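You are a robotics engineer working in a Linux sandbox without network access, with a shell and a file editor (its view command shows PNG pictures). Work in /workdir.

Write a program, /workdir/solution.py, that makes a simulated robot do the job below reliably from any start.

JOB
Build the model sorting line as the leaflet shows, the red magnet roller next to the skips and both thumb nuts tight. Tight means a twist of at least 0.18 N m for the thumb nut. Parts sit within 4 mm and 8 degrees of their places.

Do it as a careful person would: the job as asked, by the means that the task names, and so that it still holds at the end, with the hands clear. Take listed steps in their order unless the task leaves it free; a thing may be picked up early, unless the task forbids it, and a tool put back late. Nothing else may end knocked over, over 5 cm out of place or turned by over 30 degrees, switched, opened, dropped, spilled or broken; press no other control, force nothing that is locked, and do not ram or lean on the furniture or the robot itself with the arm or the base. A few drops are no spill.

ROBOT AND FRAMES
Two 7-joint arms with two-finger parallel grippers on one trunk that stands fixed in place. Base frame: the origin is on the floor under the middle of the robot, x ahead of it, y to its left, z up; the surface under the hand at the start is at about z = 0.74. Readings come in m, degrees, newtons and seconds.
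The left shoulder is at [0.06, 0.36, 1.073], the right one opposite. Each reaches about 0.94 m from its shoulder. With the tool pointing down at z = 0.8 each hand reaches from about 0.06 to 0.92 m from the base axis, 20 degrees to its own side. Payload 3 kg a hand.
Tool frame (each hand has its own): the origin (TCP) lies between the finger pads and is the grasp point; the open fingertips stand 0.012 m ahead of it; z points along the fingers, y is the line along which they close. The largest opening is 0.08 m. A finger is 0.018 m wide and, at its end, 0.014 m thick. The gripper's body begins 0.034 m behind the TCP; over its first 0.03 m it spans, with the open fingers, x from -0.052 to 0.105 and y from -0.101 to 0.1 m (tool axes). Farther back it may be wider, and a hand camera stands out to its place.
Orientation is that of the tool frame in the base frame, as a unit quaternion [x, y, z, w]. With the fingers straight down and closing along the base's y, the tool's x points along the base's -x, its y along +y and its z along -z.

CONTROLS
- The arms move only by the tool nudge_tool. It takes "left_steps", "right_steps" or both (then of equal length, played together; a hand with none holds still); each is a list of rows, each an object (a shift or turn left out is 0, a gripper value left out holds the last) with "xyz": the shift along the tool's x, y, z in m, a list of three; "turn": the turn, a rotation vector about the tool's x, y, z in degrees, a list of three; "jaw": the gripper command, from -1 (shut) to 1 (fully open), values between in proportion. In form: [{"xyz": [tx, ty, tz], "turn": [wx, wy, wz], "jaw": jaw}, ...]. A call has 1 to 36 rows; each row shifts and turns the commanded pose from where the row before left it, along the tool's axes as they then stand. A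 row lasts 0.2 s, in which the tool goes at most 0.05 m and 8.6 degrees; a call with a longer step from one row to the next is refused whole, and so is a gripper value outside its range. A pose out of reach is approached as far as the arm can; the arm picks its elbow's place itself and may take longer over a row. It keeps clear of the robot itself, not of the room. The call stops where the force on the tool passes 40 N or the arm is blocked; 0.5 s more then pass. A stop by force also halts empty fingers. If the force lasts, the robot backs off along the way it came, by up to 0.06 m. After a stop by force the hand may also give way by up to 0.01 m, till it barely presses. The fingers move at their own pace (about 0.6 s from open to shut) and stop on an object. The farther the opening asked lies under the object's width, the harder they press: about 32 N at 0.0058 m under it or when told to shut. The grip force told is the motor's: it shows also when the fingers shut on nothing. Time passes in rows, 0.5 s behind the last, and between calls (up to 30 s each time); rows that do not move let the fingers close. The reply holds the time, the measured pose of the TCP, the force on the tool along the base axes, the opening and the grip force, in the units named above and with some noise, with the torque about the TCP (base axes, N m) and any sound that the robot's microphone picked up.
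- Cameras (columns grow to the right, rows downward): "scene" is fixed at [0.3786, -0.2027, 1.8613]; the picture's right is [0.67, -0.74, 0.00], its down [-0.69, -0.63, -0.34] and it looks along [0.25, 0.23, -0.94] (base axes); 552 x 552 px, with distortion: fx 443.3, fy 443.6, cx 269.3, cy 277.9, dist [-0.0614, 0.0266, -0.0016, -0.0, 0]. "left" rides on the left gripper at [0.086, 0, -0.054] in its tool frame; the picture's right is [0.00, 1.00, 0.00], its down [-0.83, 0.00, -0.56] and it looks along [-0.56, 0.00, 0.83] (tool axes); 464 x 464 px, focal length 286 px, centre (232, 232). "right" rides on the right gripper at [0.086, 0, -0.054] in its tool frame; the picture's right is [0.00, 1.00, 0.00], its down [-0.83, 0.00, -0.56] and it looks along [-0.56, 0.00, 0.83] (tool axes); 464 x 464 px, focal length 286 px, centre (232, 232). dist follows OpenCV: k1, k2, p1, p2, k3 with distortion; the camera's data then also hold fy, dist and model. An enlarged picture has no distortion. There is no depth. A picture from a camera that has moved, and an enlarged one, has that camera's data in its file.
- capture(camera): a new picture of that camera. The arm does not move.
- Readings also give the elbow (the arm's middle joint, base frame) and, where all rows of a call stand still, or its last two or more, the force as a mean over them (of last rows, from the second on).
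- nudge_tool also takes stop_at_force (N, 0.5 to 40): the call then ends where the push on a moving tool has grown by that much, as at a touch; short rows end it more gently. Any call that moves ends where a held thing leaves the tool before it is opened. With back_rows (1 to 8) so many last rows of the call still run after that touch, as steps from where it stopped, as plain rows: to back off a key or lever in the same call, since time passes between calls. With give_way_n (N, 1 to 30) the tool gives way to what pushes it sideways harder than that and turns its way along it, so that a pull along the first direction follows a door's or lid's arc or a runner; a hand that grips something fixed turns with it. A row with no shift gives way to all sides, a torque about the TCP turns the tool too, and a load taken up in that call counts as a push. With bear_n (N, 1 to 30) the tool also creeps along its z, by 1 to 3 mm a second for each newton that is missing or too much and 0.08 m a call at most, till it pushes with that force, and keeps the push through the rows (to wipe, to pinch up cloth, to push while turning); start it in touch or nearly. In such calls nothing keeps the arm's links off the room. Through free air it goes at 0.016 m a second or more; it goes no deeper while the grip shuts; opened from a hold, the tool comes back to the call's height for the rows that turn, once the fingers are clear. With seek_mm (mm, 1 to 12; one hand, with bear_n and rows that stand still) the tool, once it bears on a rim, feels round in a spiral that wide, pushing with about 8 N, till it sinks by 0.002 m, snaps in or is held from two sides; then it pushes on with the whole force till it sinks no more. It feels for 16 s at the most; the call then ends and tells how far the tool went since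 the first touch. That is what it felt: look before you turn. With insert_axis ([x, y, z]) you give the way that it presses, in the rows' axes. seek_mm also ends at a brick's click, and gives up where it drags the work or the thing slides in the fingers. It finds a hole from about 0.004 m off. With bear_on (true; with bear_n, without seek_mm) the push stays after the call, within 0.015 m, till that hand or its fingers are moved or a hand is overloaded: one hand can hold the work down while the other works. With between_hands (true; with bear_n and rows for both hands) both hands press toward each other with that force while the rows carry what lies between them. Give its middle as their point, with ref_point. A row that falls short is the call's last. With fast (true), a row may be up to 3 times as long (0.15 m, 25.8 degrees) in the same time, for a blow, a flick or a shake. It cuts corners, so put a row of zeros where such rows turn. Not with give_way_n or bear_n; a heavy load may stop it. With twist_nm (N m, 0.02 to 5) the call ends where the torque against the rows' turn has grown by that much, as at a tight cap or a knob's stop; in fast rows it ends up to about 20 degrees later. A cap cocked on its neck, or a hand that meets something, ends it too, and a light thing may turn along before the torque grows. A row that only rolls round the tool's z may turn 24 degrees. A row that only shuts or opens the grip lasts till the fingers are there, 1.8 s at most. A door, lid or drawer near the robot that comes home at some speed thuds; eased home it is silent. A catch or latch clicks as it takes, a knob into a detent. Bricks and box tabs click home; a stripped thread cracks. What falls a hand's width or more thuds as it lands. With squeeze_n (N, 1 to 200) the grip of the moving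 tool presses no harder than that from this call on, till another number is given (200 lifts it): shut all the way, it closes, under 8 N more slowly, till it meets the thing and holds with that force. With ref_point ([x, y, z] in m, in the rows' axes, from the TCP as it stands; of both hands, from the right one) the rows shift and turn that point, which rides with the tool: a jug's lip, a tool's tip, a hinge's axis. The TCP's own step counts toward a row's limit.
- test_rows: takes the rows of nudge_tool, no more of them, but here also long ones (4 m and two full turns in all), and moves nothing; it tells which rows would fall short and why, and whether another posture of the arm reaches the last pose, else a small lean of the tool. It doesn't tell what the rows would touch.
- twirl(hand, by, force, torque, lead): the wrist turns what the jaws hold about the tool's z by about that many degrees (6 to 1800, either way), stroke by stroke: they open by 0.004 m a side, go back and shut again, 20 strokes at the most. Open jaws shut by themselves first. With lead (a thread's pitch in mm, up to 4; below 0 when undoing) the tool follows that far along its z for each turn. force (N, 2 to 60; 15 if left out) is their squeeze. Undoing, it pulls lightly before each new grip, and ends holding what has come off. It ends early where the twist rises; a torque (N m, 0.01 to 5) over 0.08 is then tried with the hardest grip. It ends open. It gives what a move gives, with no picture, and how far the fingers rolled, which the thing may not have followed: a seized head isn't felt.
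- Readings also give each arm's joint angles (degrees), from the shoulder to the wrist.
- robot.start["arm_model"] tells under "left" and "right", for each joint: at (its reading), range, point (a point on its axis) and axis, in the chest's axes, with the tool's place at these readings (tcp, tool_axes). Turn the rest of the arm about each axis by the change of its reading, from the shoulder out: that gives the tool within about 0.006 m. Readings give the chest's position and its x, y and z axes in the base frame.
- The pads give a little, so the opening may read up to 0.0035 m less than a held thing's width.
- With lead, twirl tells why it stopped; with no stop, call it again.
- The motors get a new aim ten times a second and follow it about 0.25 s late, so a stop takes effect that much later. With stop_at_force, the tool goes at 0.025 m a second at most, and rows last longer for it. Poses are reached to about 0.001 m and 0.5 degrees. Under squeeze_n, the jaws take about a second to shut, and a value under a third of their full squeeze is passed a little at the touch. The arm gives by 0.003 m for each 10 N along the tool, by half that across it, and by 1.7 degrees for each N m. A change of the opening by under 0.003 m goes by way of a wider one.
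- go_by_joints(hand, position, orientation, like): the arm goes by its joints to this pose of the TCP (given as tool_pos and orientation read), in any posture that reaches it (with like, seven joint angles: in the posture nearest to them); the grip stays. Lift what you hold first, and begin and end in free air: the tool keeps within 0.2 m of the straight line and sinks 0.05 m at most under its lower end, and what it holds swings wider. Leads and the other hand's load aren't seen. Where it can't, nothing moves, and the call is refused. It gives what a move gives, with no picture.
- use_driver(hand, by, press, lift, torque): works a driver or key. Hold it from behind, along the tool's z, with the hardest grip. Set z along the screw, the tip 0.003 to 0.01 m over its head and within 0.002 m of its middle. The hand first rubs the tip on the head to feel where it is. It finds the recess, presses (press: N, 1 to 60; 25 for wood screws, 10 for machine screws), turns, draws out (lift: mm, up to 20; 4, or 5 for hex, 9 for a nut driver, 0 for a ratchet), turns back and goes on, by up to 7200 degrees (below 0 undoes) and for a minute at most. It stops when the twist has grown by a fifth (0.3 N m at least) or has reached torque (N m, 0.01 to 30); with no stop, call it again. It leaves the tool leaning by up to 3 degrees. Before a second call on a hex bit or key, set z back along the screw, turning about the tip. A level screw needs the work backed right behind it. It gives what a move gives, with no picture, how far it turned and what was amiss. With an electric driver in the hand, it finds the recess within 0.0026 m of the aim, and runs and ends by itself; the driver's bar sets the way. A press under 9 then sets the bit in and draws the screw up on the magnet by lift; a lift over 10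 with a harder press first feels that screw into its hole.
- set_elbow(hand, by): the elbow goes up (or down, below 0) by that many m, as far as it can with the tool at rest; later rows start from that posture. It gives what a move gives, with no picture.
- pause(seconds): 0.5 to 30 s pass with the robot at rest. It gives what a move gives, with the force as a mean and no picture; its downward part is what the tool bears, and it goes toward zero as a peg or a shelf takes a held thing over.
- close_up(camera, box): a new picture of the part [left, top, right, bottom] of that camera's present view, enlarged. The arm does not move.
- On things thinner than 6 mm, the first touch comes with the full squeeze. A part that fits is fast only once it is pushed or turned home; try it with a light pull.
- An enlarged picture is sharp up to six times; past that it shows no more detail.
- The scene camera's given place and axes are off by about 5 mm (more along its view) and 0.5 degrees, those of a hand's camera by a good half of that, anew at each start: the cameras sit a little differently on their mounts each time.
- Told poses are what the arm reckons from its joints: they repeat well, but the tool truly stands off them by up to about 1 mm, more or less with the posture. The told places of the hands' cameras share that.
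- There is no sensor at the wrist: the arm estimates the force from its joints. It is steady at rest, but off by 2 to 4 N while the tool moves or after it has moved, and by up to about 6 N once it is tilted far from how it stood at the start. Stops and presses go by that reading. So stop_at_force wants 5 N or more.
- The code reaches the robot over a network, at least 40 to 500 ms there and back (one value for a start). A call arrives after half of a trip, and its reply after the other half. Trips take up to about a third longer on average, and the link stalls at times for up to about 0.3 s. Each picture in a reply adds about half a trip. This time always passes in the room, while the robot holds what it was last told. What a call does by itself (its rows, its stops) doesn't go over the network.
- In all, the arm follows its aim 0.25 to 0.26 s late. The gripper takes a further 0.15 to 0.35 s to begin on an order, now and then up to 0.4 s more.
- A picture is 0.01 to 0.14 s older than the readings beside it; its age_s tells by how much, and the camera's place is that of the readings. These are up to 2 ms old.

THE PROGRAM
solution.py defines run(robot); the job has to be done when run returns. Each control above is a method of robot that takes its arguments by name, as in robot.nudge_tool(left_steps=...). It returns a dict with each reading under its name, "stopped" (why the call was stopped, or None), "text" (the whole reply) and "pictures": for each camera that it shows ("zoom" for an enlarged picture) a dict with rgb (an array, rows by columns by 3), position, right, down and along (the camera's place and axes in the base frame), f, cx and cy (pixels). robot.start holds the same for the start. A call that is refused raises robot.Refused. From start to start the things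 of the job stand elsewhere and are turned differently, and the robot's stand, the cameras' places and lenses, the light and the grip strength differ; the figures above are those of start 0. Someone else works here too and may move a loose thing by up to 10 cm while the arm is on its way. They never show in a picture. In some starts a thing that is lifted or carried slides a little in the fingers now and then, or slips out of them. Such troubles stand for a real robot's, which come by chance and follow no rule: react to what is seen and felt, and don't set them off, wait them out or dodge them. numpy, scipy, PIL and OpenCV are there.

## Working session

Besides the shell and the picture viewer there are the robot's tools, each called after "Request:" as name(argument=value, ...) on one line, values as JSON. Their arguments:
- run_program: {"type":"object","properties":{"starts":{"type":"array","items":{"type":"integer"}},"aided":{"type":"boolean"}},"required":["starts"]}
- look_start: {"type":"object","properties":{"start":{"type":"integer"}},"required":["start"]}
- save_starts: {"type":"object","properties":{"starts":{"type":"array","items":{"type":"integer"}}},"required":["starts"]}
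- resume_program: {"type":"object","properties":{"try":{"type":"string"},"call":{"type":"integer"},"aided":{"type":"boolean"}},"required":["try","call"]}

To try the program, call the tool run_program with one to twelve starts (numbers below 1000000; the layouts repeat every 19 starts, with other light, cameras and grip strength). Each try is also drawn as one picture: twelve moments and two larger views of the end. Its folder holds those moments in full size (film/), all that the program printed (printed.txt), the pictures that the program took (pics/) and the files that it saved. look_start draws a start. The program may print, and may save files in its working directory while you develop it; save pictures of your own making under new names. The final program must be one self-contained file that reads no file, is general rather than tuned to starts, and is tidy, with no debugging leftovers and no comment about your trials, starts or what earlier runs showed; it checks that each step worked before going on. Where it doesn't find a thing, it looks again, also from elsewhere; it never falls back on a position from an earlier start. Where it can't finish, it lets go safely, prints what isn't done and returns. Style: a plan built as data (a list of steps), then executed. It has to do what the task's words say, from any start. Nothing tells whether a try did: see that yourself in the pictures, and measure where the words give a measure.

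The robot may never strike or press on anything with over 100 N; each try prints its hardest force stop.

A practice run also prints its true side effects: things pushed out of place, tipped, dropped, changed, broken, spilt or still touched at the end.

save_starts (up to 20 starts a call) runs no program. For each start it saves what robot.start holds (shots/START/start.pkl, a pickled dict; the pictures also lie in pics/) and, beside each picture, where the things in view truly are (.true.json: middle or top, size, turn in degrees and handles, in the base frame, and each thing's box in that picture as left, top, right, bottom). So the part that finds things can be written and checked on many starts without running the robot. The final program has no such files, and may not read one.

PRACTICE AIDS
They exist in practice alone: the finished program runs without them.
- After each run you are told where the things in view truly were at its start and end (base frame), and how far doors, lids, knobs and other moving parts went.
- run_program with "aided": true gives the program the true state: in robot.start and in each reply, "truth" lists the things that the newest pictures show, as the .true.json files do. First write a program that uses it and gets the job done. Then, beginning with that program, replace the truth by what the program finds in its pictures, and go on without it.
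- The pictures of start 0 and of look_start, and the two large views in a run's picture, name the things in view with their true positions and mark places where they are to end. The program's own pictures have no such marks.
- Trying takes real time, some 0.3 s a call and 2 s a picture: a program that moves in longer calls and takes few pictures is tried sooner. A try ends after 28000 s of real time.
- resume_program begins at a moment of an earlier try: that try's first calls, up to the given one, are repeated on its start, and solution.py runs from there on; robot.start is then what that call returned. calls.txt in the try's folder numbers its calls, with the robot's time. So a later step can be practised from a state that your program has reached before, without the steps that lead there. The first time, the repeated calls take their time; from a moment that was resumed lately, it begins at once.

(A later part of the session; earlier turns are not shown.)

```bash
cd /workdir && cat src/30_vision.py
```

```text
# ---------------------------------------------------------------------------
# Vision
# ---------------------------------------------------------------------------

def tint(rgb):
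    """Colour without brightness."""
    return (rgb + 8) / (rgb.sum(axis=-1, keepdims=True) + 24)


def off_colour(rgb, paint):
    return np.linalg.norm(tint(rgb) - tint(np.array(COLOURS[paint], float)), axis=-1)


def painted(rgb, paint):
    """Which colours are clearly those of a paint."""
    value = rgb.max(axis=-1)
    chroma, warmth = value - rgb.min(axis=-1), (rgb[..., 0] + 8) / (rgb[..., 2] + 8)
    if paint == "black":
        return (value < 66) & (chroma < 10 + value * 0.25)
    if paint == "slate":
        return (value < 132) & (warmth < 1.15) & (warmth > 0.55)
    off = off_colour(rgb, paint)
    if paint == "white":
        return (value > 80) & (warmth > 1.1) & (warmth < 1.43) & (off < 0.06)
    rivals = np.min([off_colour(rgb, other) for other in COLOURS if other != paint], axis=0)
    return (off <= rivals) & (off < (0.06 if paint == "wood" else 0.2))


def paint_score(rgb, paint):
    """How well each colour could be a paint in light, shade or sheen, from 0 to 1."""
    value, off = rgb.max(axis=-1), off_colour(rgb, paint)
    if paint == "black":
        return ramp(value, 105, 75) * ramp(value - rgb.min(axis=-1), 45, 28)
    if paint == "slate":
        return ramp(value, 165, 130) * ramp(off, 0.17, 0.12) * ramp(rgb[..., 0] - rgb[..., 2], 22, 10)
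    if paint == "white":
        return ramp(value, 55, 90) * ramp(off, 0.085, 0.055)
    return ramp(off, 0.26, 0.14)


def greyness(rgb):
    """How well each colour could be black paint under a strong sheen."""
    value = rgb.max(axis=-1)
    return ramp(value, 175, 140) * ramp(value - rgb.min(axis=-1), 45, 28)


def edge_match(inside, outside, paint, face, known):
    """How well the colours on the two sides of an edge suit the border of a paint, or a rim in a face's paint.

    A black part that is known to be there may shine, and may lie before something darker than itself.
    """
    brighter = np.log((outside.mean(axis=-1) + 12) / (inside.mean(axis=-1) + 12))
    if paint == "steel":
        return np.ones_like(brighter)
    if paint == "rim":
        return ramp(brighter, 0.05, 0.3) * (greyness(outside) if known and face == "black" else paint_score(outside, face))
    if paint == "step":
        return ramp(brighter, -0.03, -0.15)
    match = paint_score(inside, paint)
    if paint == "black":
        unlike = np.maximum(ramp(abs(brighter), 0.1, 0.4), ramp(np.linalg.norm(tint(outside) - tint(inside), axis=-1), 0.04, 0.1))
        return np.maximum(match * ramp(brighter, 0.1, 0.45), 0.6 * known * greyness(inside) * unlike)
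    if paint == "slate":
        return match * ramp((outside - inside) @ (1, 0, -1), 10, 25)
    if paint == "white":
        return match
    off = off_colour(outside, paint)
    return match * ramp(off - off_colour(inside, paint), 0.02, 0.1) * ramp(off, 0.07, 0.17)


class View:
    """A picture from a hand camera, its colours balanced by a gain, and where the tool stood."""

    def __init__(self, picture, arm, gain):
        self.smooth = cv2.GaussianBlur(np.asarray(picture["rgb"], np.float32), (0, 0), 0.8) * np.float32(gain)
        self.size = np.array(self.smooth.shape[1::-1])
        self.focal = float(picture["f"])
        self.middle = np.array([picture["cx"], picture["cy"]], float) - 0.5
        self.arm, self.tool = arm, arm.tool
        self.fingers = fingers(arm.tool, arm.opening)
        self.mask = functools.cache(lambda paint: painted(self.smooth, paint))

    @property
    def camera(self):
        return self.tool @ self.arm.mount

    def project(self, points):
        """Pixels and depths of base-frame points."""
        local = moved(inverse(self.camera), points)
        depth = np.maximum(local[..., 2], 1e-3)
        return local[..., :2] / depth[..., None] * self.focal + self.middle, depth

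    def shows(self, pixels, margin=0):
        return np.all((pixels >= margin) & (pixels <= self.size - 1 - margin), axis=-1)

    def on_level(self, pixel, height):
        """Where the ray through a pixel meets a level plane."""
        ray, eye = self.camera[:3, :3] @ np.r_[(pixel - self.middle) / self.focal, 1], self.camera[:3, 3]
        return eye + ray * (height - eye[2]) / min(ray[2], -0.05)

    def draw(self, items, paint=None, grow=0):
        """The silhouette of placed shapes, or what shows of one of their paints."""
        image = np.zeros(self.size[::-1], np.uint8)
        pieces = [(*self.project(moved(place, solid.corners)), solid.paint) for shape, place in items
                  for solid in shape.solids]
        for pixels, depth, own in sorted(pieces, key=lambda piece: -piece[1].mean()):
            if depth.max() > 0.01:
                outline = cv2.convexHull(np.round(np.clip(pixels, -4000, 4000) * 16).astype(np.int32))
                cv2.fillConvexPoly(image, outline, int(paint in (None, own)), shift=4)
        return cv2.dilate(image, np.ones((2 * grow + 1,) * 2, np.uint8)) > 0

    def cover(self, shape, place, others):
        """Of a shape's painted surface: the share that this view could show, and the share of that found painted."""
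        paint, eye = shape.solids[0].paint, self.camera[:3, 3]
        points = np.vstack([solid.skin[::3] for solid in shape.solids if solid.paint == paint])
        points = moved(place, points[~shape.blocks(moved(inverse(place), eye),
                                                   points + unit(moved(inverse(place), eye) - points) * 0.5 * MM)])
        pixels = self.project(points)[0]
        visible = self.shows(pixels) & ~hidden(eye, points + unit(eye - points) * MM, [*others, *self.fingers])
        inner = cv2.erode(np.uint8(self.draw([(shape, place)], paint)), np.ones((3, 3), np.uint8))
        columns, rows = np.round(pixels[visible]).astype(int).T
        colours = self.smooth[rows, columns][inner[rows, columns] > 0]
        return visible.mean(), paint_score(colours, paint).mean() if len(colours) else 0.0


def hidden(eye, points, items):
    """Which points lie behind one of the placed shapes."""
    result = np.zeros(len(points), bool)
    for shape, place in items:
        result |= shape.blocks(moved(inverse(place), eye), moved(inverse(place), points))
    return result


class Edges:
    """The edge samples of a shape that one view should show, and where it does show them."""

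    def __init__(self, shape, place, view, others=()):
        self.view, self.face = view, shape.solids[0].paint
        eye = moved(inverse(place), view.camera[:3, 3])
        sight = unit(shape.points - eye)
        facing = [(normals * sight).sum(axis=1) for normals in (shape.first, shape.second)]
        rim = shape.paints == "rim"
        pixels, depth = view.project(moved(place, shape.points))
        chosen = np.where(rim, facing[0] < -0.2, facing[0] * facing[1] < 0) & view.shows(pixels, 3)
        chosen = np.flatnonzero(chosen & (depth > 0.03))
        points, sight, rim, paints = shape.points[chosen], sight[chosen], rim[chosen], shape.paints[chosen]
        outward = np.cross(shape.tangents[chosen], sight)
        foreshortening = np.linalg.norm(outward, axis=1)
        hint = shape.second[chosen] + shape.first[chosen] * ~rim[:, None]
        outward = unit(outward) * np.sign((outward * hint).sum(axis=1))[:, None]
        margin = outward * (2.5 * depth[chosen] / view.focal)[:, None]
        keep = ~shape.blocks(eye, points + (outward * 0.05 - sight) * MM + shape.first[chosen] * rim[:, None] * 0.1 * MM)
        for paint in set(paints) - {"rim"}:
            keep &= ~((paints == paint) & shape.blocks(eye, points + margin + sight * 0.3, paint))
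        for side in (margin, -margin):
            keep &= ~hidden(view.camera[:3, 3], moved(place, points + side - sight * MM), [*others, *view.fingers])
        self.points, self.outward, self.paints = points[keep], outward[keep], paints[keep]
        self.lengths = (shape.lengths[chosen] * foreshortening)[keep]
        self.outline = ~np.isin(self.paints, ("rim", "step"))

    def search(self, place, reach, known=True):
        """Looks across each sample, up to reach (m) to either side, for the matching change of colour."""
        view = self.view
        pixels, depth = view.project(moved(place, self.points))
        self.normals = unit(view.project(moved(place, self.points + self.outward * 0.1 * MM))[0] - pixels)
        self.pixel_size = depth / view.focal
        limit = np.clip(reach / self.pixel_size, 2.5, 70)
        offsets = np.arange(-int(limit.max()) - 4, int(limit.max()) + 5)
        across = pixels[:, None] + self.normals[:, None] * offsets[:, None]
        sideways = self.normals[:, None, ::-1] * [1, -1]
        colours = sum(cv2.remap(view.smooth, (across + sideways * step).astype(np.float32), None, cv2.INTER_LINEAR,
                                borderMode=cv2.BORDER_REPLICATE) for step in (-1.5, 0, 1.5)) / 3
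        slope = np.linalg.norm(np.gradient(colours, axis=1), axis=2)
        inside, outside = np.roll(colours, 3, axis=1), np.roll(colours, -3, axis=1)
        match = np.ones_like(slope)
        for paint in set(self.paints):
            rows = self.paints == paint
            match[rows] = edge_match(inside[rows], outside[rows], paint, self.face, known)
        peak = (slope >= np.roll(slope, 1, axis=1)) & (slope > np.roll(slope, -1, axis=1))
        strength = peak * match * ramp(slope, 1.5, 4) * slope / (slope + 8) * view.shows(across, 1)
        nearness = np.maximum(0, 1 - 0.6 * (offsets / limit[:, None]) ** 2) * (abs(offsets) <= limit[:, None])
        best = np.clip((strength * nearness).argmax(axis=1), 1, len(offsets) - 2)
        rows = np.arange(len(best))
        before, top, after = (slope[rows, best + step] for step in (-1, 0, 1))
        fine = np.clip(0.5 * (before - after) / np.minimum(before - 2 * top + after, -1e-6), -0.5, 0.5)
        light, dark = outside[rows, best].sum(axis=1) + 1, inside[rows, best].sum(axis=1) + 1
        fine += 0.35 * (light - dark) / (light + dark)  # a bright side bleeds into a dark one
        self.found = pixels + self.normals * (offsets[best] + fine)[:, None]
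        self.trust = ramp((strength * (nearness > 0))[rows, best], 0.05, 0.35)

    def misses(self, place):
        """How far (m) the found edges lie outside the shape's edges."""
        pixels = self.view.project(moved(place, self.points))[0]
        return ((self.found - pixels) * self.normals).sum(axis=1) * self.pixel_size


class Fit(NamedTuple):
    place: np.ndarray
    support: float  # the share of the expected edges that were found in place
    evidence: float  # the length (m) of those found, less that of the others


def fit_shape(shape, place, views, firm, others=(), reaches=(4, 2, 1, 0.5), prior=None, known=True):
    """Moves a shape until its edges lie on the edges in the views.

    The result is drawn toward the prior (by default the starting place) as firmly as given;
    others are (shape, place) pairs that may hide parts of it.
    """
    prior = place if prior is None else prior
    sets = []
    for reach in np.array(reaches) * MM:
        sets = [edges for edges in (Edges(shape, place, view, others) for view in views) if len(edges.points)]
        for edges in sets:
            edges.search(place, reach, known)
        for tolerance in reach * np.array([0.8, 0.5, 0.3, 0.3]):
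            stiffness, pull = firm.copy(), -firm @ to_twist(inverse(prior) @ place)
            for edges in sets:
                misses = edges.misses(place)
                noise = np.hypot(0.4 * edges.pixel_size, 0.1 * MM)
                weights = edges.trust * edges.lengths / (8 * MM) / noise ** 2
                weights /= (1 + (misses / np.maximum(tolerance, 2 * noise)) ** 2) ** 2
                slopes = np.c_[edges.outward, np.cross(edges.points, edges.outward)]
                swell = 0.5 * edges.pixel_size * edges.outline  # blur may widen or narrow a whole outline
                shared = slopes.T @ (swell * weights) / (1 + swell ** 2 @ weights)
                stiffness += slopes.T @ (slopes * weights[:, None]) - np.outer(shared, slopes.T @ (swell * weights))
                pull += slopes.T @ (misses * weights) - shared * (swell @ (misses * weights))
            place = place @ from_twist(np.linalg.solve(stiffness, pull))
    expected = sum(edges.lengths.sum() for edges in sets)
    found = sum(edges.lengths[(edges.trust > 0.3) & (abs(edges.misses(place)) < edges.pixel_size + 0.25 * MM)].sum()
                for edges in sets)
    return Fit(place, found / max(expected, 30 * MM), 2 * found - expected)


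def likely_places(kind, view, votes, pixel, level):
    """For each way of lying, the best matches of a part's silhouette to the votes for its paint round a pixel."""
    shape, matches = kind.shape, []
    spot = np.r_[view.on_level(pixel, level + 15 * MM)[:2], level]
    margin = int(np.clip(shape.radius * view.focal / view.project(spot)[1], 12, 100))
    votes = cv2.copyMakeBorder(np.float32(votes), *[margin] * 4, cv2.BORDER_CONSTANT, value=0.4)
    for rest, attitude in attitudes(kind):
        place = kind.resting(attitude, spot)
        silhouette = view.draw([(shape, place)], kind.paint)
        if silhouette.sum() < 30:
            continue
        grown = cv2.dilate(np.uint8(silhouette), np.ones((7, 7), np.uint8))
        left, top, width, height = cv2.boundingRect(grown)
        inner, outer = (np.float32(image[top:top + height, left:left + width]) for image in (silhouette, grown))
        template = inner / inner.sum() - (outer - inner) / max(1, (outer - inner).sum())
        window = votes[top:top + height + 2 * margin, left:left + width + 2 * margin]
        _, score, _, corner = cv2.minMaxLoc(cv2.matchTemplate(window, template, cv2.TM_CCORR))
        middle = moved(place, shape.centre)
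        found = view.on_level(view.project(middle)[0] + corner - margin, middle[2])
        matches.append((score + 0.1 * (rest == 0), rest, pose(found - middle) @ place))
    chosen, least = [], max([0.35] + [match[0] - 0.2 for match in matches])
    for score, rest, place in sorted(matches, key=lambda match: -match[0]):
        rivals = [other for way, other in chosen if way == rest]
        if score > least and len(rivals) < 2 and all(
                gap(kind.nearest_twin(other, place), other)[1] > 25 for other in rivals):
            chosen.append((rest, place))
    return [place for _, place in chosen]


@functools.cache
def attitudes(kind):
    """The ways in which a part may lie (by the number of the rest), leaving out those that look alike."""
    step, found = (6 if kind.shape.radius > 65 * MM else 10), []
    twins = kind.twins[:, :3, :3]
    for (rest, up), yaw in itertools.product(enumerate(kind.rests), range(0, 360, step)):
        attitude = turn(Z, yaw) @ aligning(up, Z)
        alike = [np.einsum("ij,kij->k", other[:3, :3], attitude[:3, :3] @ twins).max() for _, other in found]
        if max(alike, default=0) < 1 + 2 * np.cos(np.radians(step * 0.8)):
            found.append((rest, attitude))
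    return found
```

```bash
cd /workdir && cat src/40_arm.py
```

```text
# ---------------------------------------------------------------------------
# One arm, with its gripper and camera
# ---------------------------------------------------------------------------

ACROSS = 0.22  # how far (m) a hand may reach over to the other side

# How a part may have turned (degrees) and slid (mm along the tool's x and z) between the pads.
SLIDES = [(pitch, x, z) for pitch in (0, -7, 7, -16, 16, -28, 28) for x, z in ((0, 0), (0, 4), (-4, 1), (4, 1), (0, 9))]


class Setback(Exception):
    """Something did not go as planned; the step may be tried again."""


class Held(NamedTuple):
    kind: Kind
    grasp: Grasp


def jaw(opening):
    return min(1.0, 2 * opening / WIDEST - 1)


def way_out(tool):
    """The poses by which the open hand leaves a part: back along its fingers, then up."""
    back = tool @ shift(z=-22)
    return [back, lifted(back, 48)]


class Arm:
    def __init__(self, robot, name):
        self.robot, self.name = robot, name
        self.side = 1 if name == "left" else -1
        self.mount, self.offset, self.gain = NOMINAL_MOUNT, np.zeros(3), np.ones(3)
        self.held, self.lost = None, None
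        self.read(robot.start)
        model = robot.start["arm_model"][name]
        joints, tool_z = np.array(model["point"]), self.tool[:3, 2]
        self.shoulder = np.array(robot.start["chest position"]) + joints[0] @ np.array(robot.start["chest axes"])
        self.stretch = np.linalg.norm(joints[3] - joints[0]) + np.linalg.norm(joints[4] - joints[3])
        self.tool_length = (model["tcp"] - joints[4]) @ tool_z
        self.wrist_offset = np.linalg.norm(np.cross(model["tcp"] - joints[4], tool_z))
        self.roll_sign = np.sign(model["axis"][6] @ tool_z)
        self.roll_middle, self.roll_span = np.mean(model["range"][6]), np.ptp(model["range"][6]) / 2

    def read(self, reply):
        def reading(name):
            return reply[f"{self.name}_{name}"]

        self.tool = pose(reading("tool_pos") + self.offset, Rotation.from_quat(reading("orientation")).as_matrix())
        self.opening, self.roll = reading("opening"), reading("joint angles")[6]
        self.force, self.torque = np.array(reading("wrist_force")), np.array(reading("torque"))

    def call(self, control, **arguments):
        try:
            reply = getattr(self.robot, control)(**arguments)
        except self.robot.Refused as refusal:
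            raise Setback(f"{control} was refused: {refusal}") from refusal
        self.read(reply)
        return reply

    def load(self, tool=None):
        """The held part as a placed shape, with the tool at a pose or where it is."""
        tool = self.tool if tool is None else tool
        return [(self.held.kind.shape, tool @ inverse(self.held.grasp.tool))] if self.held else []

    def loss(self, how):
        """Notes where the held part was last, and returns the setback of having lost it."""
        (_, place), = self.load()
        self.held, self.lost = None, (self.held.kind, place)
        return Setback(f"the {self.lost[0].name} {how}")

    # -- reach ----------------------------------------------------------------

    def posture(self, tool):
        """Reach to spare (m), the wrist's roll and the wrist's bearing from the shoulder (degrees) at a pose."""
        to_shoulder = self.shoulder - moved(tool, -Z * self.tool_length)
        x, y, z = to_shoulder @ tool[:3, :3]
        spare = self.stretch - np.hypot(np.hypot(x, y) - self.wrist_offset, z)
        roll = self.roll_middle + wrapped(-self.roll_sign * np.degrees(np.arctan2(y, x)) - self.roll_middle)
        return spare, roll, np.degrees(np.arctan2(-to_shoulder[1], -to_shoulder[0]))

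    def strain(self, tool):
        """0 for an easy pose, more for an awkward one, infinite for one out of reach."""
        spare, roll, _ = self.posture(tool)
        to_stop = self.roll_span - abs(roll - self.roll_middle)
        if spare < 3 * MM or to_stop < 10 or tool[1, 3] * self.side < -ACROSS:
            return np.inf
        return 1.5 * ramp(spare, 18 * MM, 0) + ramp(to_stop, 35, 10) + abs(roll) / 900

    def sweep(self, start, goal):
        """Poses from start to goal along a straight line, turning the way that the wrist can."""
        swings = [aligning(-Z, tool[:3, 2]) for tool in (start, goal)]
        levelled = [inverse(swing) @ tool @ DOWN for swing, tool in zip(swings, (start, goal))]
        yaws = [np.degrees(np.arctan2(tool[1, 0], tool[0, 0])) for tool in levelled]
        _, roll, bearing = np.subtract(self.posture(goal), (0, self.roll, self.posture(start)[2]))
        rough = bearing - self.roll_sign * roll
        yaw = rough + wrapped(yaws[1] - yaws[0] - rough)
        swings = [to_twist(swing) for swing in swings]
        offset = goal[:3, 3] - start[:3, 3]
        count = 1 + int(max(np.linalg.norm(offset) / 0.029, (abs(yaw) + angle_between(start[:3, 2], goal[:3, 2])) / 8.3))
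        return [pose(start[:3, 3] + offset * part) @ from_twist(swings[0] + (swings[1] - swings[0]) * part)
                @ turn(Z, yaws[0] + yaw * part) @ DOWN for part in np.arange(1, count + 1) / count]

    # -- motion ---------------------------------------------------------------

    def nudge(self, rows, **limits):
        """Runs the rows, and says why they were stopped, if they were."""
        for first in range(0, len(rows), 36):
            reply = self.call("nudge_tool", **{f"{self.name}_steps": rows[first:first + 36]}, **limits)
            if self.held and self.opening < max(self.held.grasp.width - 6 * MM, self.held.grasp.width / 3):
                raise self.loss("slipped out of the fingers")
            if reply["stopped"]:
                return reply["stopped"]
        return None

    def glide(self, poses, step=30, opening=None, **limits):
        """Goes through the poses in rows of at most step mm, and says why it was stopped, if it was."""
        rows, here = [], self.tool
        for goal in poses:
            distance, angle = gap(here, goal)
            count = 1 + int(max(distance / (step * MM), angle / min(8.4, step)))
            start, twist = here, to_twist(inverse(here) @ goal)
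            for part in np.arange(1, count + 1) / count:
                there = start @ from_twist(twist * part)
                row, here = to_twist(inverse(here) @ there), there
                rows.append({"xyz": row[:3].tolist(), "turn": np.degrees(row[3:]).tolist()})
        if opening is not None:
            rows[0]["jaw"] = jaw(opening)
        return self.nudge([*rows, {}], **limits)

    def move(self, poses, within=2.0, step=30, opening=None):
        """Goes through free air, and corrects the last pose until it is met within so many mm."""
        for _ in range(3):
            stopped = self.glide(poses, step, opening)
            if stopped:
                raise Setback(f"the {self.name} arm was stopped: {stopped}")
            poses, opening = poses[-1:], None
            distance, angle = gap(self.tool, poses[0])
            if distance < within * MM and angle < within:
                return
        if distance > max(within, 5) * MM or angle > 4:
            raise Setback(f"the {self.name} arm does not reach its pose")

    def set_jaws(self, opening):
        self.nudge([{"jaw": jaw(opening)}, {}])

    def grip(self, tool, opening, width):
        """Comes down to a pose from above it, and shuts the fingers on something so wide."""
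        back, high = way_out(tool)
        self.move([high, back], within=3, opening=opening)
        self.move([tool @ shift(z=-17)], within=1.2)
        if self.glide([tool], step=4, stop_at_force=9):
            self.glide([back, high])
            raise Setback("the fingers met something on their way down")
        self.set_jaws(0)
        if not -4.5 * MM < self.opening - width < 2.5 * MM or self.opening < MM:
            self.let_go(opening)
            raise Setback("the fingers did not close on the part")

    def let_go(self, opening):
        """Opens the fingers and draws them clear."""
        self.held = None
        self.set_jaws(opening)
        back, high = way_out(self.tool)
        self.glide([back], step=8)
        self.move([high], within=5)

    def press(self, force, **search):
        """Bears straight down with a force."""
        return self.nudge([{}] * 6, bear_n=force, insert_axis=(-self.tool[2, :3]).tolist(), **search)

    def screw(self, travel, pitch, torque, test):
        """Turns the gripped nut down by at most travel (mm), and says whether it then bears the test twist."""
        self.nudge([{"turn": [0, 0, 15]}] * 4 + [{}], bear_n=4, twist_nm=torque)
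        angle = 360 * travel / pitch
        while angle > 30:
            reply = self.call("twirl", hand=self.name, by=min(angle, 1800), lead=pitch, torque=torque)
            angle -= max(reply["fingers rolled"], 90)
            if reply["stopped"]:
                break
        self.nudge([{"turn": [0, 0, -15]}] * 2 + [{}])
        self.set_jaws(0)
        return "torque" in (self.nudge([{"turn": [0, 0, 1]}] * 25, twist_nm=test) or "")

    # -- camera ---------------------------------------------------------------

    def look(self):
        """The whole view, balanced on the wood of the board where enough of it shows."""
        picture = self.robot.capture(camera=self.name)["pictures"][self.name]
        view = View(picture, self, self.gain)
        wood = view.smooth[view.mask("wood")]
        if len(wood) > 3000:
            self.gain = self.gain * COLOURS["wood"] / np.median(wood, axis=0)
        return View(picture, self, self.gain)

    def close_up(self, view, points):
        """An enlarged picture of the part of the view round the points, exposed like the view."""
        pixels = np.clip(view.project(points)[0], 0, view.size)
        half = int(np.clip(np.ptp(pixels, axis=0).max() * 0.55 + 8, 39, view.size.min() / 2))
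        if half > 0.36 * view.size.min():
            return view
        middle = (pixels.min(axis=0) + pixels.max(axis=0)) / 2
        left, top = (int(value) - half for value in np.clip(middle, half, view.size - half))
        box_px = [left, top, left + 2 * half, top + 2 * half]
        picture = self.robot.close_up(camera=self.name, box=box_px)["pictures"]["zoom"]
        exposure = view.smooth[top:top + 2 * half, left:left + 2 * half].mean() / (picture["rgb"] * self.gain).mean()
        return View(picture, self, self.gain * exposure)

    def calibrate(self, view, base):
        """Finds how the camera sits, from the open pads and the level base; returns the base's fit."""
        halves = [BASE.corners[BASE.corners[:, 1] * side > 0] for side in SIDES]
        base_views = [view] + [self.close_up(view, moved(base, half)) for half in halves]
        pad_views = [self.close_up(view, moved(self.tool, pad.corners)) for pad in OPEN_PADS.solids]
        for pad_view in pad_views:
            pad_view.fingers = [(Shape([SHANK]), place) for _, place in pad_view.fingers]
        fit = fit_shape(BASE, base, base_views, firmness(10, 3), reaches=(6, 4, 2, 1, 0.5, 0.5))
        seen = inverse(view.camera) @ fit.place
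        for reaches in ((8, 6, 4, 2, 1), (3, 2, 1, 0.5), (1, 0.5)):
            self.mount = inverse(self.tool) @ turned_about(view.camera, aligning((view.camera @ seen)[:3, 2], Z))
            pads = fit_shape(OPEN_PADS, self.tool, pad_views, firmness(4, (0.01, 0.01, 0.4)), reaches=reaches)
            self.mount = inverse(pads.place) @ view.camera
        return fit._replace(place=view.camera @ seen, support=min(fit.support, pads.support + 0.2))

    def measure_held(self, view, others):
        """Finds how the part now sits between the pads."""
        kind, grasp = self.held
        (shape, place), = self.load()
        views = [self.close_up(view, moved(place, shape.corners))]
        firm = firmness((5, 0.5, 5), (1.5, 10, 1.5), grasp.tool)
        best = None
        for pitch, x, z in SLIDES:
            slid = self.tool @ shift(x, 0, z) @ turn(Y, pitch) @ inverse(grasp.tool)
            fit = fit_shape(shape, slid, views, firm, others, (4, 2.5, 1.5, 1, 0.5))
            if best is None or fit.evidence > best.evidence + 8 * MM:
                best = fit
            if best.support > 0.95 or (best.support > 0.75 and pitch):
                break
        if best.support < 0.5:
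            raise Setback(f"the {kind.name} is not seen in the fingers")
        self.held = Held(kind, grasp._replace(tool=inverse(best.place) @ self.tool))


def viewpoint(point, distance, pitch, yaw):
    """The tool pose whose camera faces a point; at a pitch of 0 the fingers hang straight down."""
    attitude = turn(Z, yaw) @ turn(Y, pitch) @ DOWN
    return pose(point) @ attitude @ pose(-moved(NOMINAL_MOUNT, Z * distance))
```

```bash
cd /workdir && cat src/50_bench.py src/60_planner.py
```

```text
# ---------------------------------------------------------------------------
# What stands on the table
# ---------------------------------------------------------------------------

KIT = {FRAME: 2, ROLLER: 4, MAGNET_ROLLER: 1, YELLOW_SKIP: 1, GREEN_SKIP: 1, CHUTE: 1, PILLAR: 2, BRIDGE: 1, NUT: 2}
WELL_SEEN = 0.6
SPARE_SPOTS = [(-150, -120), (-150, 120), (-150, 0), (145, 70), (145, -70), (0, -240), (-160, 280), (-160, -260)]


class Thing:
    """A loose part. A doubted one was missing at the last look, but is still kept clear of."""

    def __init__(self, kind, place, doubted=False):
        self.kind, self.place, self.doubted = kind, place, doubted

    @property
    def middle(self):
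        return moved(self.place, self.kind.shape.centre)


class Built:
    """A part in its seat, which is a pose in the base's frame."""

    def __init__(self, kind, seat):
        self.kind, self.seat = kind, seat


class Bench:
    """The base's pose, the parts built into it and the loose ones, as last seen."""

    def __init__(self):
        self.base, self.first_base, self.built, self.loose = None, None, [], []

    def ground(self):
        return [(TABLE, self.base), (BOARD, self.base)]

    def standing(self, without=None):
        """All that stands on the table or the board, as placed shapes."""
        items = [(shape, self.base) for shape in (BASE, HOLDERS, LEAFLET) if shape is not without]
        items += [(part.kind.shape, self.base @ part.seat) for part in self.built]
        return items + [(thing.kind.shape, thing.place) for thing in self.loose if thing is not without]

    def in_sight(self, without=None):
        """Those of them that may hide a part from a camera."""
        doubted = [thing.place for thing in self.loose if thing.doubted]
        return [(shape, place) for shape, place in self.standing(without)
                if shape is not LEAFLET and not any(place is other for other in doubted)]

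    def without(self, *things):
        """The bench as it would be with some parts gone."""
        other = copy.copy(self)
        other.built = [part for part in self.built if part not in things]
        other.loose = [thing for thing in self.loose if thing not in things]
        return other

    def in_way(self, kind, place):
        """The loose parts that lie where a part is to come down."""
        way = Obstacles([(kind.shape, lifted(place, mm)) for mm in (0, 15, 30)])
        return [thing for thing in self.loose if way.clearance([(thing.kind.shape, thing.place)], MM) < MM]

    def floor_under(self, point):
        x, y, _ = moved(inverse(self.base), point) / MM
        return moved(self.base, np.array([x, y, floor_at(x, y)]) * MM)

    def spare_places(self, kind, rests):
        """Poses with room all round, in which a part could be put down with one of the rests up."""
        obstacles = Obstacles(self.standing())
        for up, spot, yaw in itertools.product(rests, SPARE_SPOTS, (0, 90, 180, 270)):
            place = kind.resting(turn(Z, yaw) @ aligning(up, Z), self.floor_under(moved(self.base, np.r_[spot, 0] * MM)))
            if obstacles.clearance([(kind.shape, place)], 25 * MM) >= 25 * MM:
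                yield place

    def at_hand(self, kind):
        return [thing for thing in self.loose if thing.kind is kind and not thing.doubted]

    def lacking(self, kind):
        return KIT[kind] - len(self.at_hand(kind)) - sum(part.kind is kind for part in self.built)

    def adopt(self, kind, seat):
        """Counts a loose part that sits in the seat as built; says whether there was one."""
        for thing in self.at_hand(kind):
            distance, angle = kind.off_seat(thing.place, self.base @ seat)
            if distance < 3.7 * MM and angle < 6:
                self.loose.remove(thing)
                self.built.append(Built(kind, seat))
                return True
        return False

    def find_base(self, view, level):
        """The base's pose if the view shows it, else None."""
        mask = view.mask("slate") & ~view.draw(view.fingers, grow=3)
        for pixel, area in blobs(view, mask, level):
            places = likely_places(BASE_PLATE, view, mask, pixel, level) if area > 0.012 else []
            for place, offset in itertools.product(places, (0, -5, 5)):
                rough = fit_shape(BASE, shift(offset) @ place, [view], firmness(20, (1, 1, 10)), reaches=(16, 10, 6, 3, 2, 1))
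                if rough.support > 0.8:
                    return rough.place
        return None

    def refit_base(self, views, others=()):
        """Measures the base again, for it has a little play between its stops; says False if it is clearly not there."""
        shape = base_shape(tuple(tuple(np.round(part.seat[:2, 3] / MM)) for part in self.built if part.seat[2, 3] < 0))
        others = [*others, *(item for item in self.in_sight(BASE) if item[0] is not FRAME.shape)]
        fit = fit_shape(shape, self.base, views, firmness((1, 1, 0.4), (0.1, 0.1, 0.4)), others, (3, 2, 1, 0.5),
                        self.first_base)
        if fit.support > WELL_SEEN:
            self.base = fit.place
        return fit.evidence > -40 * MM

    def scan(self, arm):
        """Checks the known parts against a new picture, and looks in it for those that are lacking."""
        view = arm.look()
        for thing in self.loose:
            shape, others = thing.kind.shape, self.in_sight(thing)
            share, fill = view.cover(shape, thing.place, others)
            if share > 0.5 and view.project(thing.middle)[1] < 0.4 and (thing.doubted or fill < 0.55):
                fit = fit_shape(shape, thing.place, [view], firmness(2, 2, pose(shape.centre)), others, (3, 2, 1))
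                thing.doubted = fit.support < (0.8 if thing.doubted else WELL_SEEN)
                thing.place = thing.place if thing.doubted else self.grounded(thing.kind, fit.place)
        self.search(view)
        return view

    def search(self, view):
        for paint in sorted(dict.fromkeys(kind.paint for kind in KIT), key=lambda paint: paint == "black"):
            tried = []
            while self.add_one(view, paint, tried):
                pass

    def add_one(self, view, paint, tried):
        """Tries to make out one more lacking part of a paint; says whether there may be more to try."""
        kinds = [kind for kind in KIT if kind.paint == paint and self.lacking(kind) > 0]
        if not kinds:
            return False
        level = moved(self.base, Z * BOARD_TOP * MM)[2]
        parts = [item for item in self.in_sight() if item[0] not in (BASE, HOLDERS)]
        known = view.draw(view.fingers, grow=3) | view.draw(parts, paint, grow=3)
        if paint in ("black", "white"):
            known |= view.draw([(LEAFLET, self.base), (LABEL, self.base)], grow=3)
        votes = np.where(known | (view.draw(parts) & ~view.mask(paint)), 0.4, view.mask(paint))
        for pixel, area in blobs(view, view.mask(paint) & ~known, level):
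            point = view.on_level(pixel, level + 15 * MM)
            x, y, _ = moved(inverse(self.base), point)
            largest = 5 * max(kind.shape.radius for kind in kinds) ** 2
            if (2e-4 < area < largest and -0.4 < x < 0.33 and abs(y) < 0.65
                    and all(np.linalg.norm(pixel - other) > 5 for other in tried)):
                tried.append(pixel)
                floor = self.floor_under(point)[2]
                self.make_out(view, [(kind, place) for kind in kinds
                                     for place in likely_places(kind, view, votes, pixel, floor)])
                return True
        return False

    def make_out(self, view, guesses):
        """Fits the guesses, first to the view and then to an enlargement, and keeps the best if it is good."""
        others, close = self.in_sight(), view
        for reaches, least in (((8, 5, 3, 2), 0.5), ((3, 2, 1, 0.5), WELL_SEEN)):
            fits = []
            for kind, place in guesses:
                upright = inverse(place) @ pose(moved(place, kind.shape.centre))
                fit = fit_shape(kind.shape, place, [close], firmness((15, 15, 3), (4, 4, 15), upright), others, reaches,
                                known=False)
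                share, fill = view.cover(kind.shape, fit.place, others)
                if fit.support > least and share > 0.45 and fill > 0.6 and self.could_lie(kind, fit.place):
                    toppled = fit.place[2, 2] < 0.7 and kind.spindle is None
                    fits.append((fit.evidence - (kind.off_rest(fit.place) + 45 * toppled) * MM, kind, fit.place))
            if not fits:
                return
            guesses = [(kind, place) for _, kind, place in sorted(fits, key=lambda fit: -fit[0])]
            kind, place = guesses[0]
            guesses += [(kind, place @ alias) for alias in kind.aliases]
            if close is view and least < WELL_SEEN:
                close = view.arm.close_up(view, moved(place, kind.shape.corners))
        found = Thing(kind, self.grounded(kind, place))
        doubted = {np.linalg.norm(thing.middle - found.middle): thing for thing in self.loose
                   if thing.kind is kind and thing.doubted}
        if len(doubted) >= self.lacking(kind) or min(doubted, default=np.inf) < kind.shape.radius:
            self.loose.remove(doubted[min(doubted)])
        self.loose.append(found)

    def could_lie(self, kind, place):
        """Whether a part could rest so: near something that bears it, and not sunk into anything."""
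        fixed = Obstacles([(shape, self.base) for shape in (TABLE, BOARD, BASE, LEAFLET)])
        return (fixed.clearance([(kind.shape, lifted(place, 8))], MM) > 0
                and Obstacles(self.ground() + self.standing()).clearance([(kind.shape, place)], 9 * MM) < 8 * MM)

    def grounded(self, kind, place):
        """A measured pose, raised if it lies partly under the table or the board."""
        corners = moved(inverse(self.base) @ place, kind.shape.corners) / MM
        floor = min(floor_at(x, y) for x, y, _ in corners)
        return lifted(kind.righted(place), max(0.0, min(floor, BOARD_TOP) - corners[:, 2].min()))

    def examine(self, arm, thing):
        """Measures a loose part again from close by, and says whether it was still there."""
        view, kind = self.scan(arm), thing.kind
        if thing in self.loose:
            fit = self.sight(view, kind, [thing.place], thing)
            thing.doubted = fit.support < WELL_SEEN
            if not thing.doubted:
                thing.place = self.grounded(kind, fit.place)
                return True
            self.search(view)
        return False

    def sight(self, view, kind, starts, thing=None):
        """The best fit of a part from several starting poses, in an enlargement of the view."""
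        close = view.arm.close_up(view, np.vstack([moved(start, kind.shape.corners) for start in starts]))
        firm, others = firmness(2.5, 2.5, pose(kind.shape.centre)), self.in_sight(thing)
        starts = starts + [starts[0] @ alias for alias in kind.aliases]
        return max((fit_shape(kind.shape, start, [close], firm, others) for start in starts), key=lambda fit: fit.evidence)


def floor_at(x, y):
    """The height of what a loose part would lie on, all in mm in the base's frame."""
    for solid in (BASE.solids[0], BOARD.solids[0]):
        low, high = solid.corners.min(axis=0) / MM, solid.corners.max(axis=0) / MM
        if low[0] < x < high[0] and low[1] < y < high[1]:
            return high[2]
    return TABLE_TOP


def blobs(view, mask, level):
    """The patches of a mask, largest first: a pixel in each and its area (m2) at the level."""
    mask = cv2.morphologyEx(np.uint8(mask), cv2.MORPH_OPEN, np.ones((3, 3), np.uint8))
    _, _, stats, pixels = cv2.connectedComponentsWithStats(mask)
    found = [(pixel, count * (view.project(view.on_level(pixel, level))[1] / view.focal) ** 2)
             for pixel, count in zip(pixels[1:], stats[1:, cv2.CC_STAT_AREA])]
    return sorted(found, key=lambda blob: -blob[1])


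# ---------------------------------------------------------------------------
# Choosing grasps and ways
# ---------------------------------------------------------------------------

class Stance(NamedTuple):
    """Where the tool takes or leaves a part, and how wide the fingers are to open there."""
    cost: float
    tool: np.ndarray
    opening: float
    place: np.ndarray


class Site:
    """A part's pose among its surroundings, where it is to be taken (with a lean, if need be) or left.

    The margin is the least room (mm) for the hand; the fingers need a fifth of it.
    """

    def __init__(self, bench, kind, place, thing=None, margin=3.0):
        self.kind, self.place, self.thing, self.taking = kind, place, thing, thing is not None
        self.margin = margin * MM
        self.ground, self.others = Obstacles(bench.ground()), Obstacles(bench.standing(thing))
        self.part = Obstacles([(kind.shape, place)])
        self.foot = moved(place, kind.shape.corners)[:, 2].min()

    def stance(self, arm, grasp, limit=np.inf, swing=180):
        """The cheapest stance that is within reach, clear of everything and costs less than the limit, or None.

        Swing is how far (degrees) the hand may turn from how it now stands.
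        """
        best, places = None, self.place @ self.kind.twins
        tools = places @ grasp.tool
        tilts = np.degrees(np.arccos(np.clip(-tools[:, 2, 2], -1, 1)))
        turning = np.degrees(np.arccos(np.clip(tools[:, :3, 0] @ arm.tool[:3, 0], -1, 1)))
        costs = tilts / 45 + turning / 900
        for index in np.argsort(costs):
            if costs[index] >= limit:
                break
            if tilts[index] > 62 or turning[index] > swing or tools[index, 1, 3] * arm.side < -ACROSS:
                continue
            for lean in (0, 3, 6, 9, 13) if self.taking else (0,):
                tool = tools[index]
                if lean:
                    tool = turned_about(tool, turn(np.cross(tool[:3, 3] - arm.shoulder, Z), lean), np.r_[tool[:2, 3], self.foot])
                strain = arm.strain(tool)
                if costs[index] + lean / 8 + strain < limit:
                    tightness, opening = self.tightness(tool, grasp.width)
                    cost = costs[index] + lean / 8 + strain + tightness
                    if cost < limit:
                        limit, best = cost, Stance(cost, tool, opening, places[index])
                if strain < 0.3:
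                    break
        return best

    def tightness(self, tool, width):
        """A cost for how little room the gripper has, and the opening that leaves the most."""
        back, high = way_out(tool)
        poses = [tool, tool @ shift(z=-10), back, lifted(back, 22), high]
        hands = [(HAND, at) for at in poses]
        hand_room = 10 * MM
        for obstacles in (self.ground, self.part, self.others):
            hand_room = obstacles.clearance(hands, hand_room) if hand_room > self.margin else 0
        if hand_room <= self.margin or self.ground.clearance(fingers(tool, width), MM) < self.margin / 3:
            return np.inf, None
        best, best_room = None, self.margin / 5
        for extra in (20, 14, 10, 7, 5, 3, 2) if self.taking else (12, 8, 5, 3, 2):
            opening = min(width + extra * MM, WIDEST)
            pair = [finger for at in poses for finger in fingers(at, opening)]
            room = self.part.clearance(pair, self.others.clearance(pair, 6 * MM))
            if room > best_room:
                best, best_room = opening, room
            if room > 5.5 * MM:
                break
        if best is None:
            return np.inf, None
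        return 2.5 * ramp(hand_room, 10 * MM, 0) ** 2 + 1.5 * ramp(best_room, 4 * MM, 0), best


class Move(NamedTuple):
    arm: Arm
    thing: Thing
    grasp: Grasp
    cost: float


def best_move(arms, bench, things, place):
    """The arm, loose part and grasp by which one of the things gets to the place most easily, or None."""
    sources = [Site(bench, thing.kind, thing.place, thing) for thing in things]
    goal = Site(bench.without(*things) if len(things) == 1 else bench, things[0].kind, place)
    limit, best = np.inf, None
    for grasp, arm in itertools.product(sorted(goal.kind.grasps, key=lambda grasp: grasp.cost), arms):
        reached = [source for source in sources if source.place[1, 3] * arm.side > -ACROSS - source.kind.shape.radius]
        leave = reached and goal.stance(arm, grasp, limit - grasp.cost)
        for source in reached if leave else ():
            take = source.stance(arm, grasp, limit - grasp.cost - leave.cost)
            if take:
                best = Move(arm, source.thing, grasp, grasp.cost + take.cost + leave.cost)
                limit = best.cost - 0.05
    return best


def free_way(bench, arm, goal, opening):
    """Poses that lead up, across and down to the goal, clear of all that is known to stand about."""
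    def bulk(tool):
        return [(HAND, tool), *fingers(tool, opening), *arm.load(tool)]

    def lowest(tool):
        return min(moved(place, shape.corners)[:, 2].min() for shape, place in bulk(tool))

    def raised(tool, height):
        return pose(Z * max(0.0, height - lowest(tool))) @ tool

    obstacles = Obstacles(bench.standing() if bench.base is not None else [])
    hop = arm.sweep(arm.tool, goal)
    if len(hop) <= 2 and all(obstacles.clearance(bulk(tool), 3 * MM) > 2 * MM for tool in hop):
        return hop
    floor = min(lowest(arm.tool), lowest(goal)) if bench.base is None else moved(bench.base, Z * 92 * MM)[2]
    for drawn_in, height in itertools.product((0, 0.1, 0.2), floor + np.array([0, 0.03, 0.05, 0.08])):
        start, end = raised(arm.tool, height), raised(goal, height)
        inward = pose(-X * drawn_in)
        across = [raised(tool, height) for tool in arm.sweep(inward @ start, inward @ end)]
        if drawn_in:
            parts = np.linspace(0.2, 1, 5)
            across = [*(pose(-X * drawn_in * part) @ start for part in parts), *across,
                      *(pose(-X * drawn_in * (1 - part)) @ end for part in parts)]
        room = min([15 * MM] + [0.8 * obstacles.clearance(bulk(tool), 20 * MM) for tool in (start, end)
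                                if height > floor + 0.07])
        if all(obstacles.clearance(bulk(tool), room) >= room for tool in across):
            return [start, start, *across, goal]
    raise Setback("there is no free way")
```

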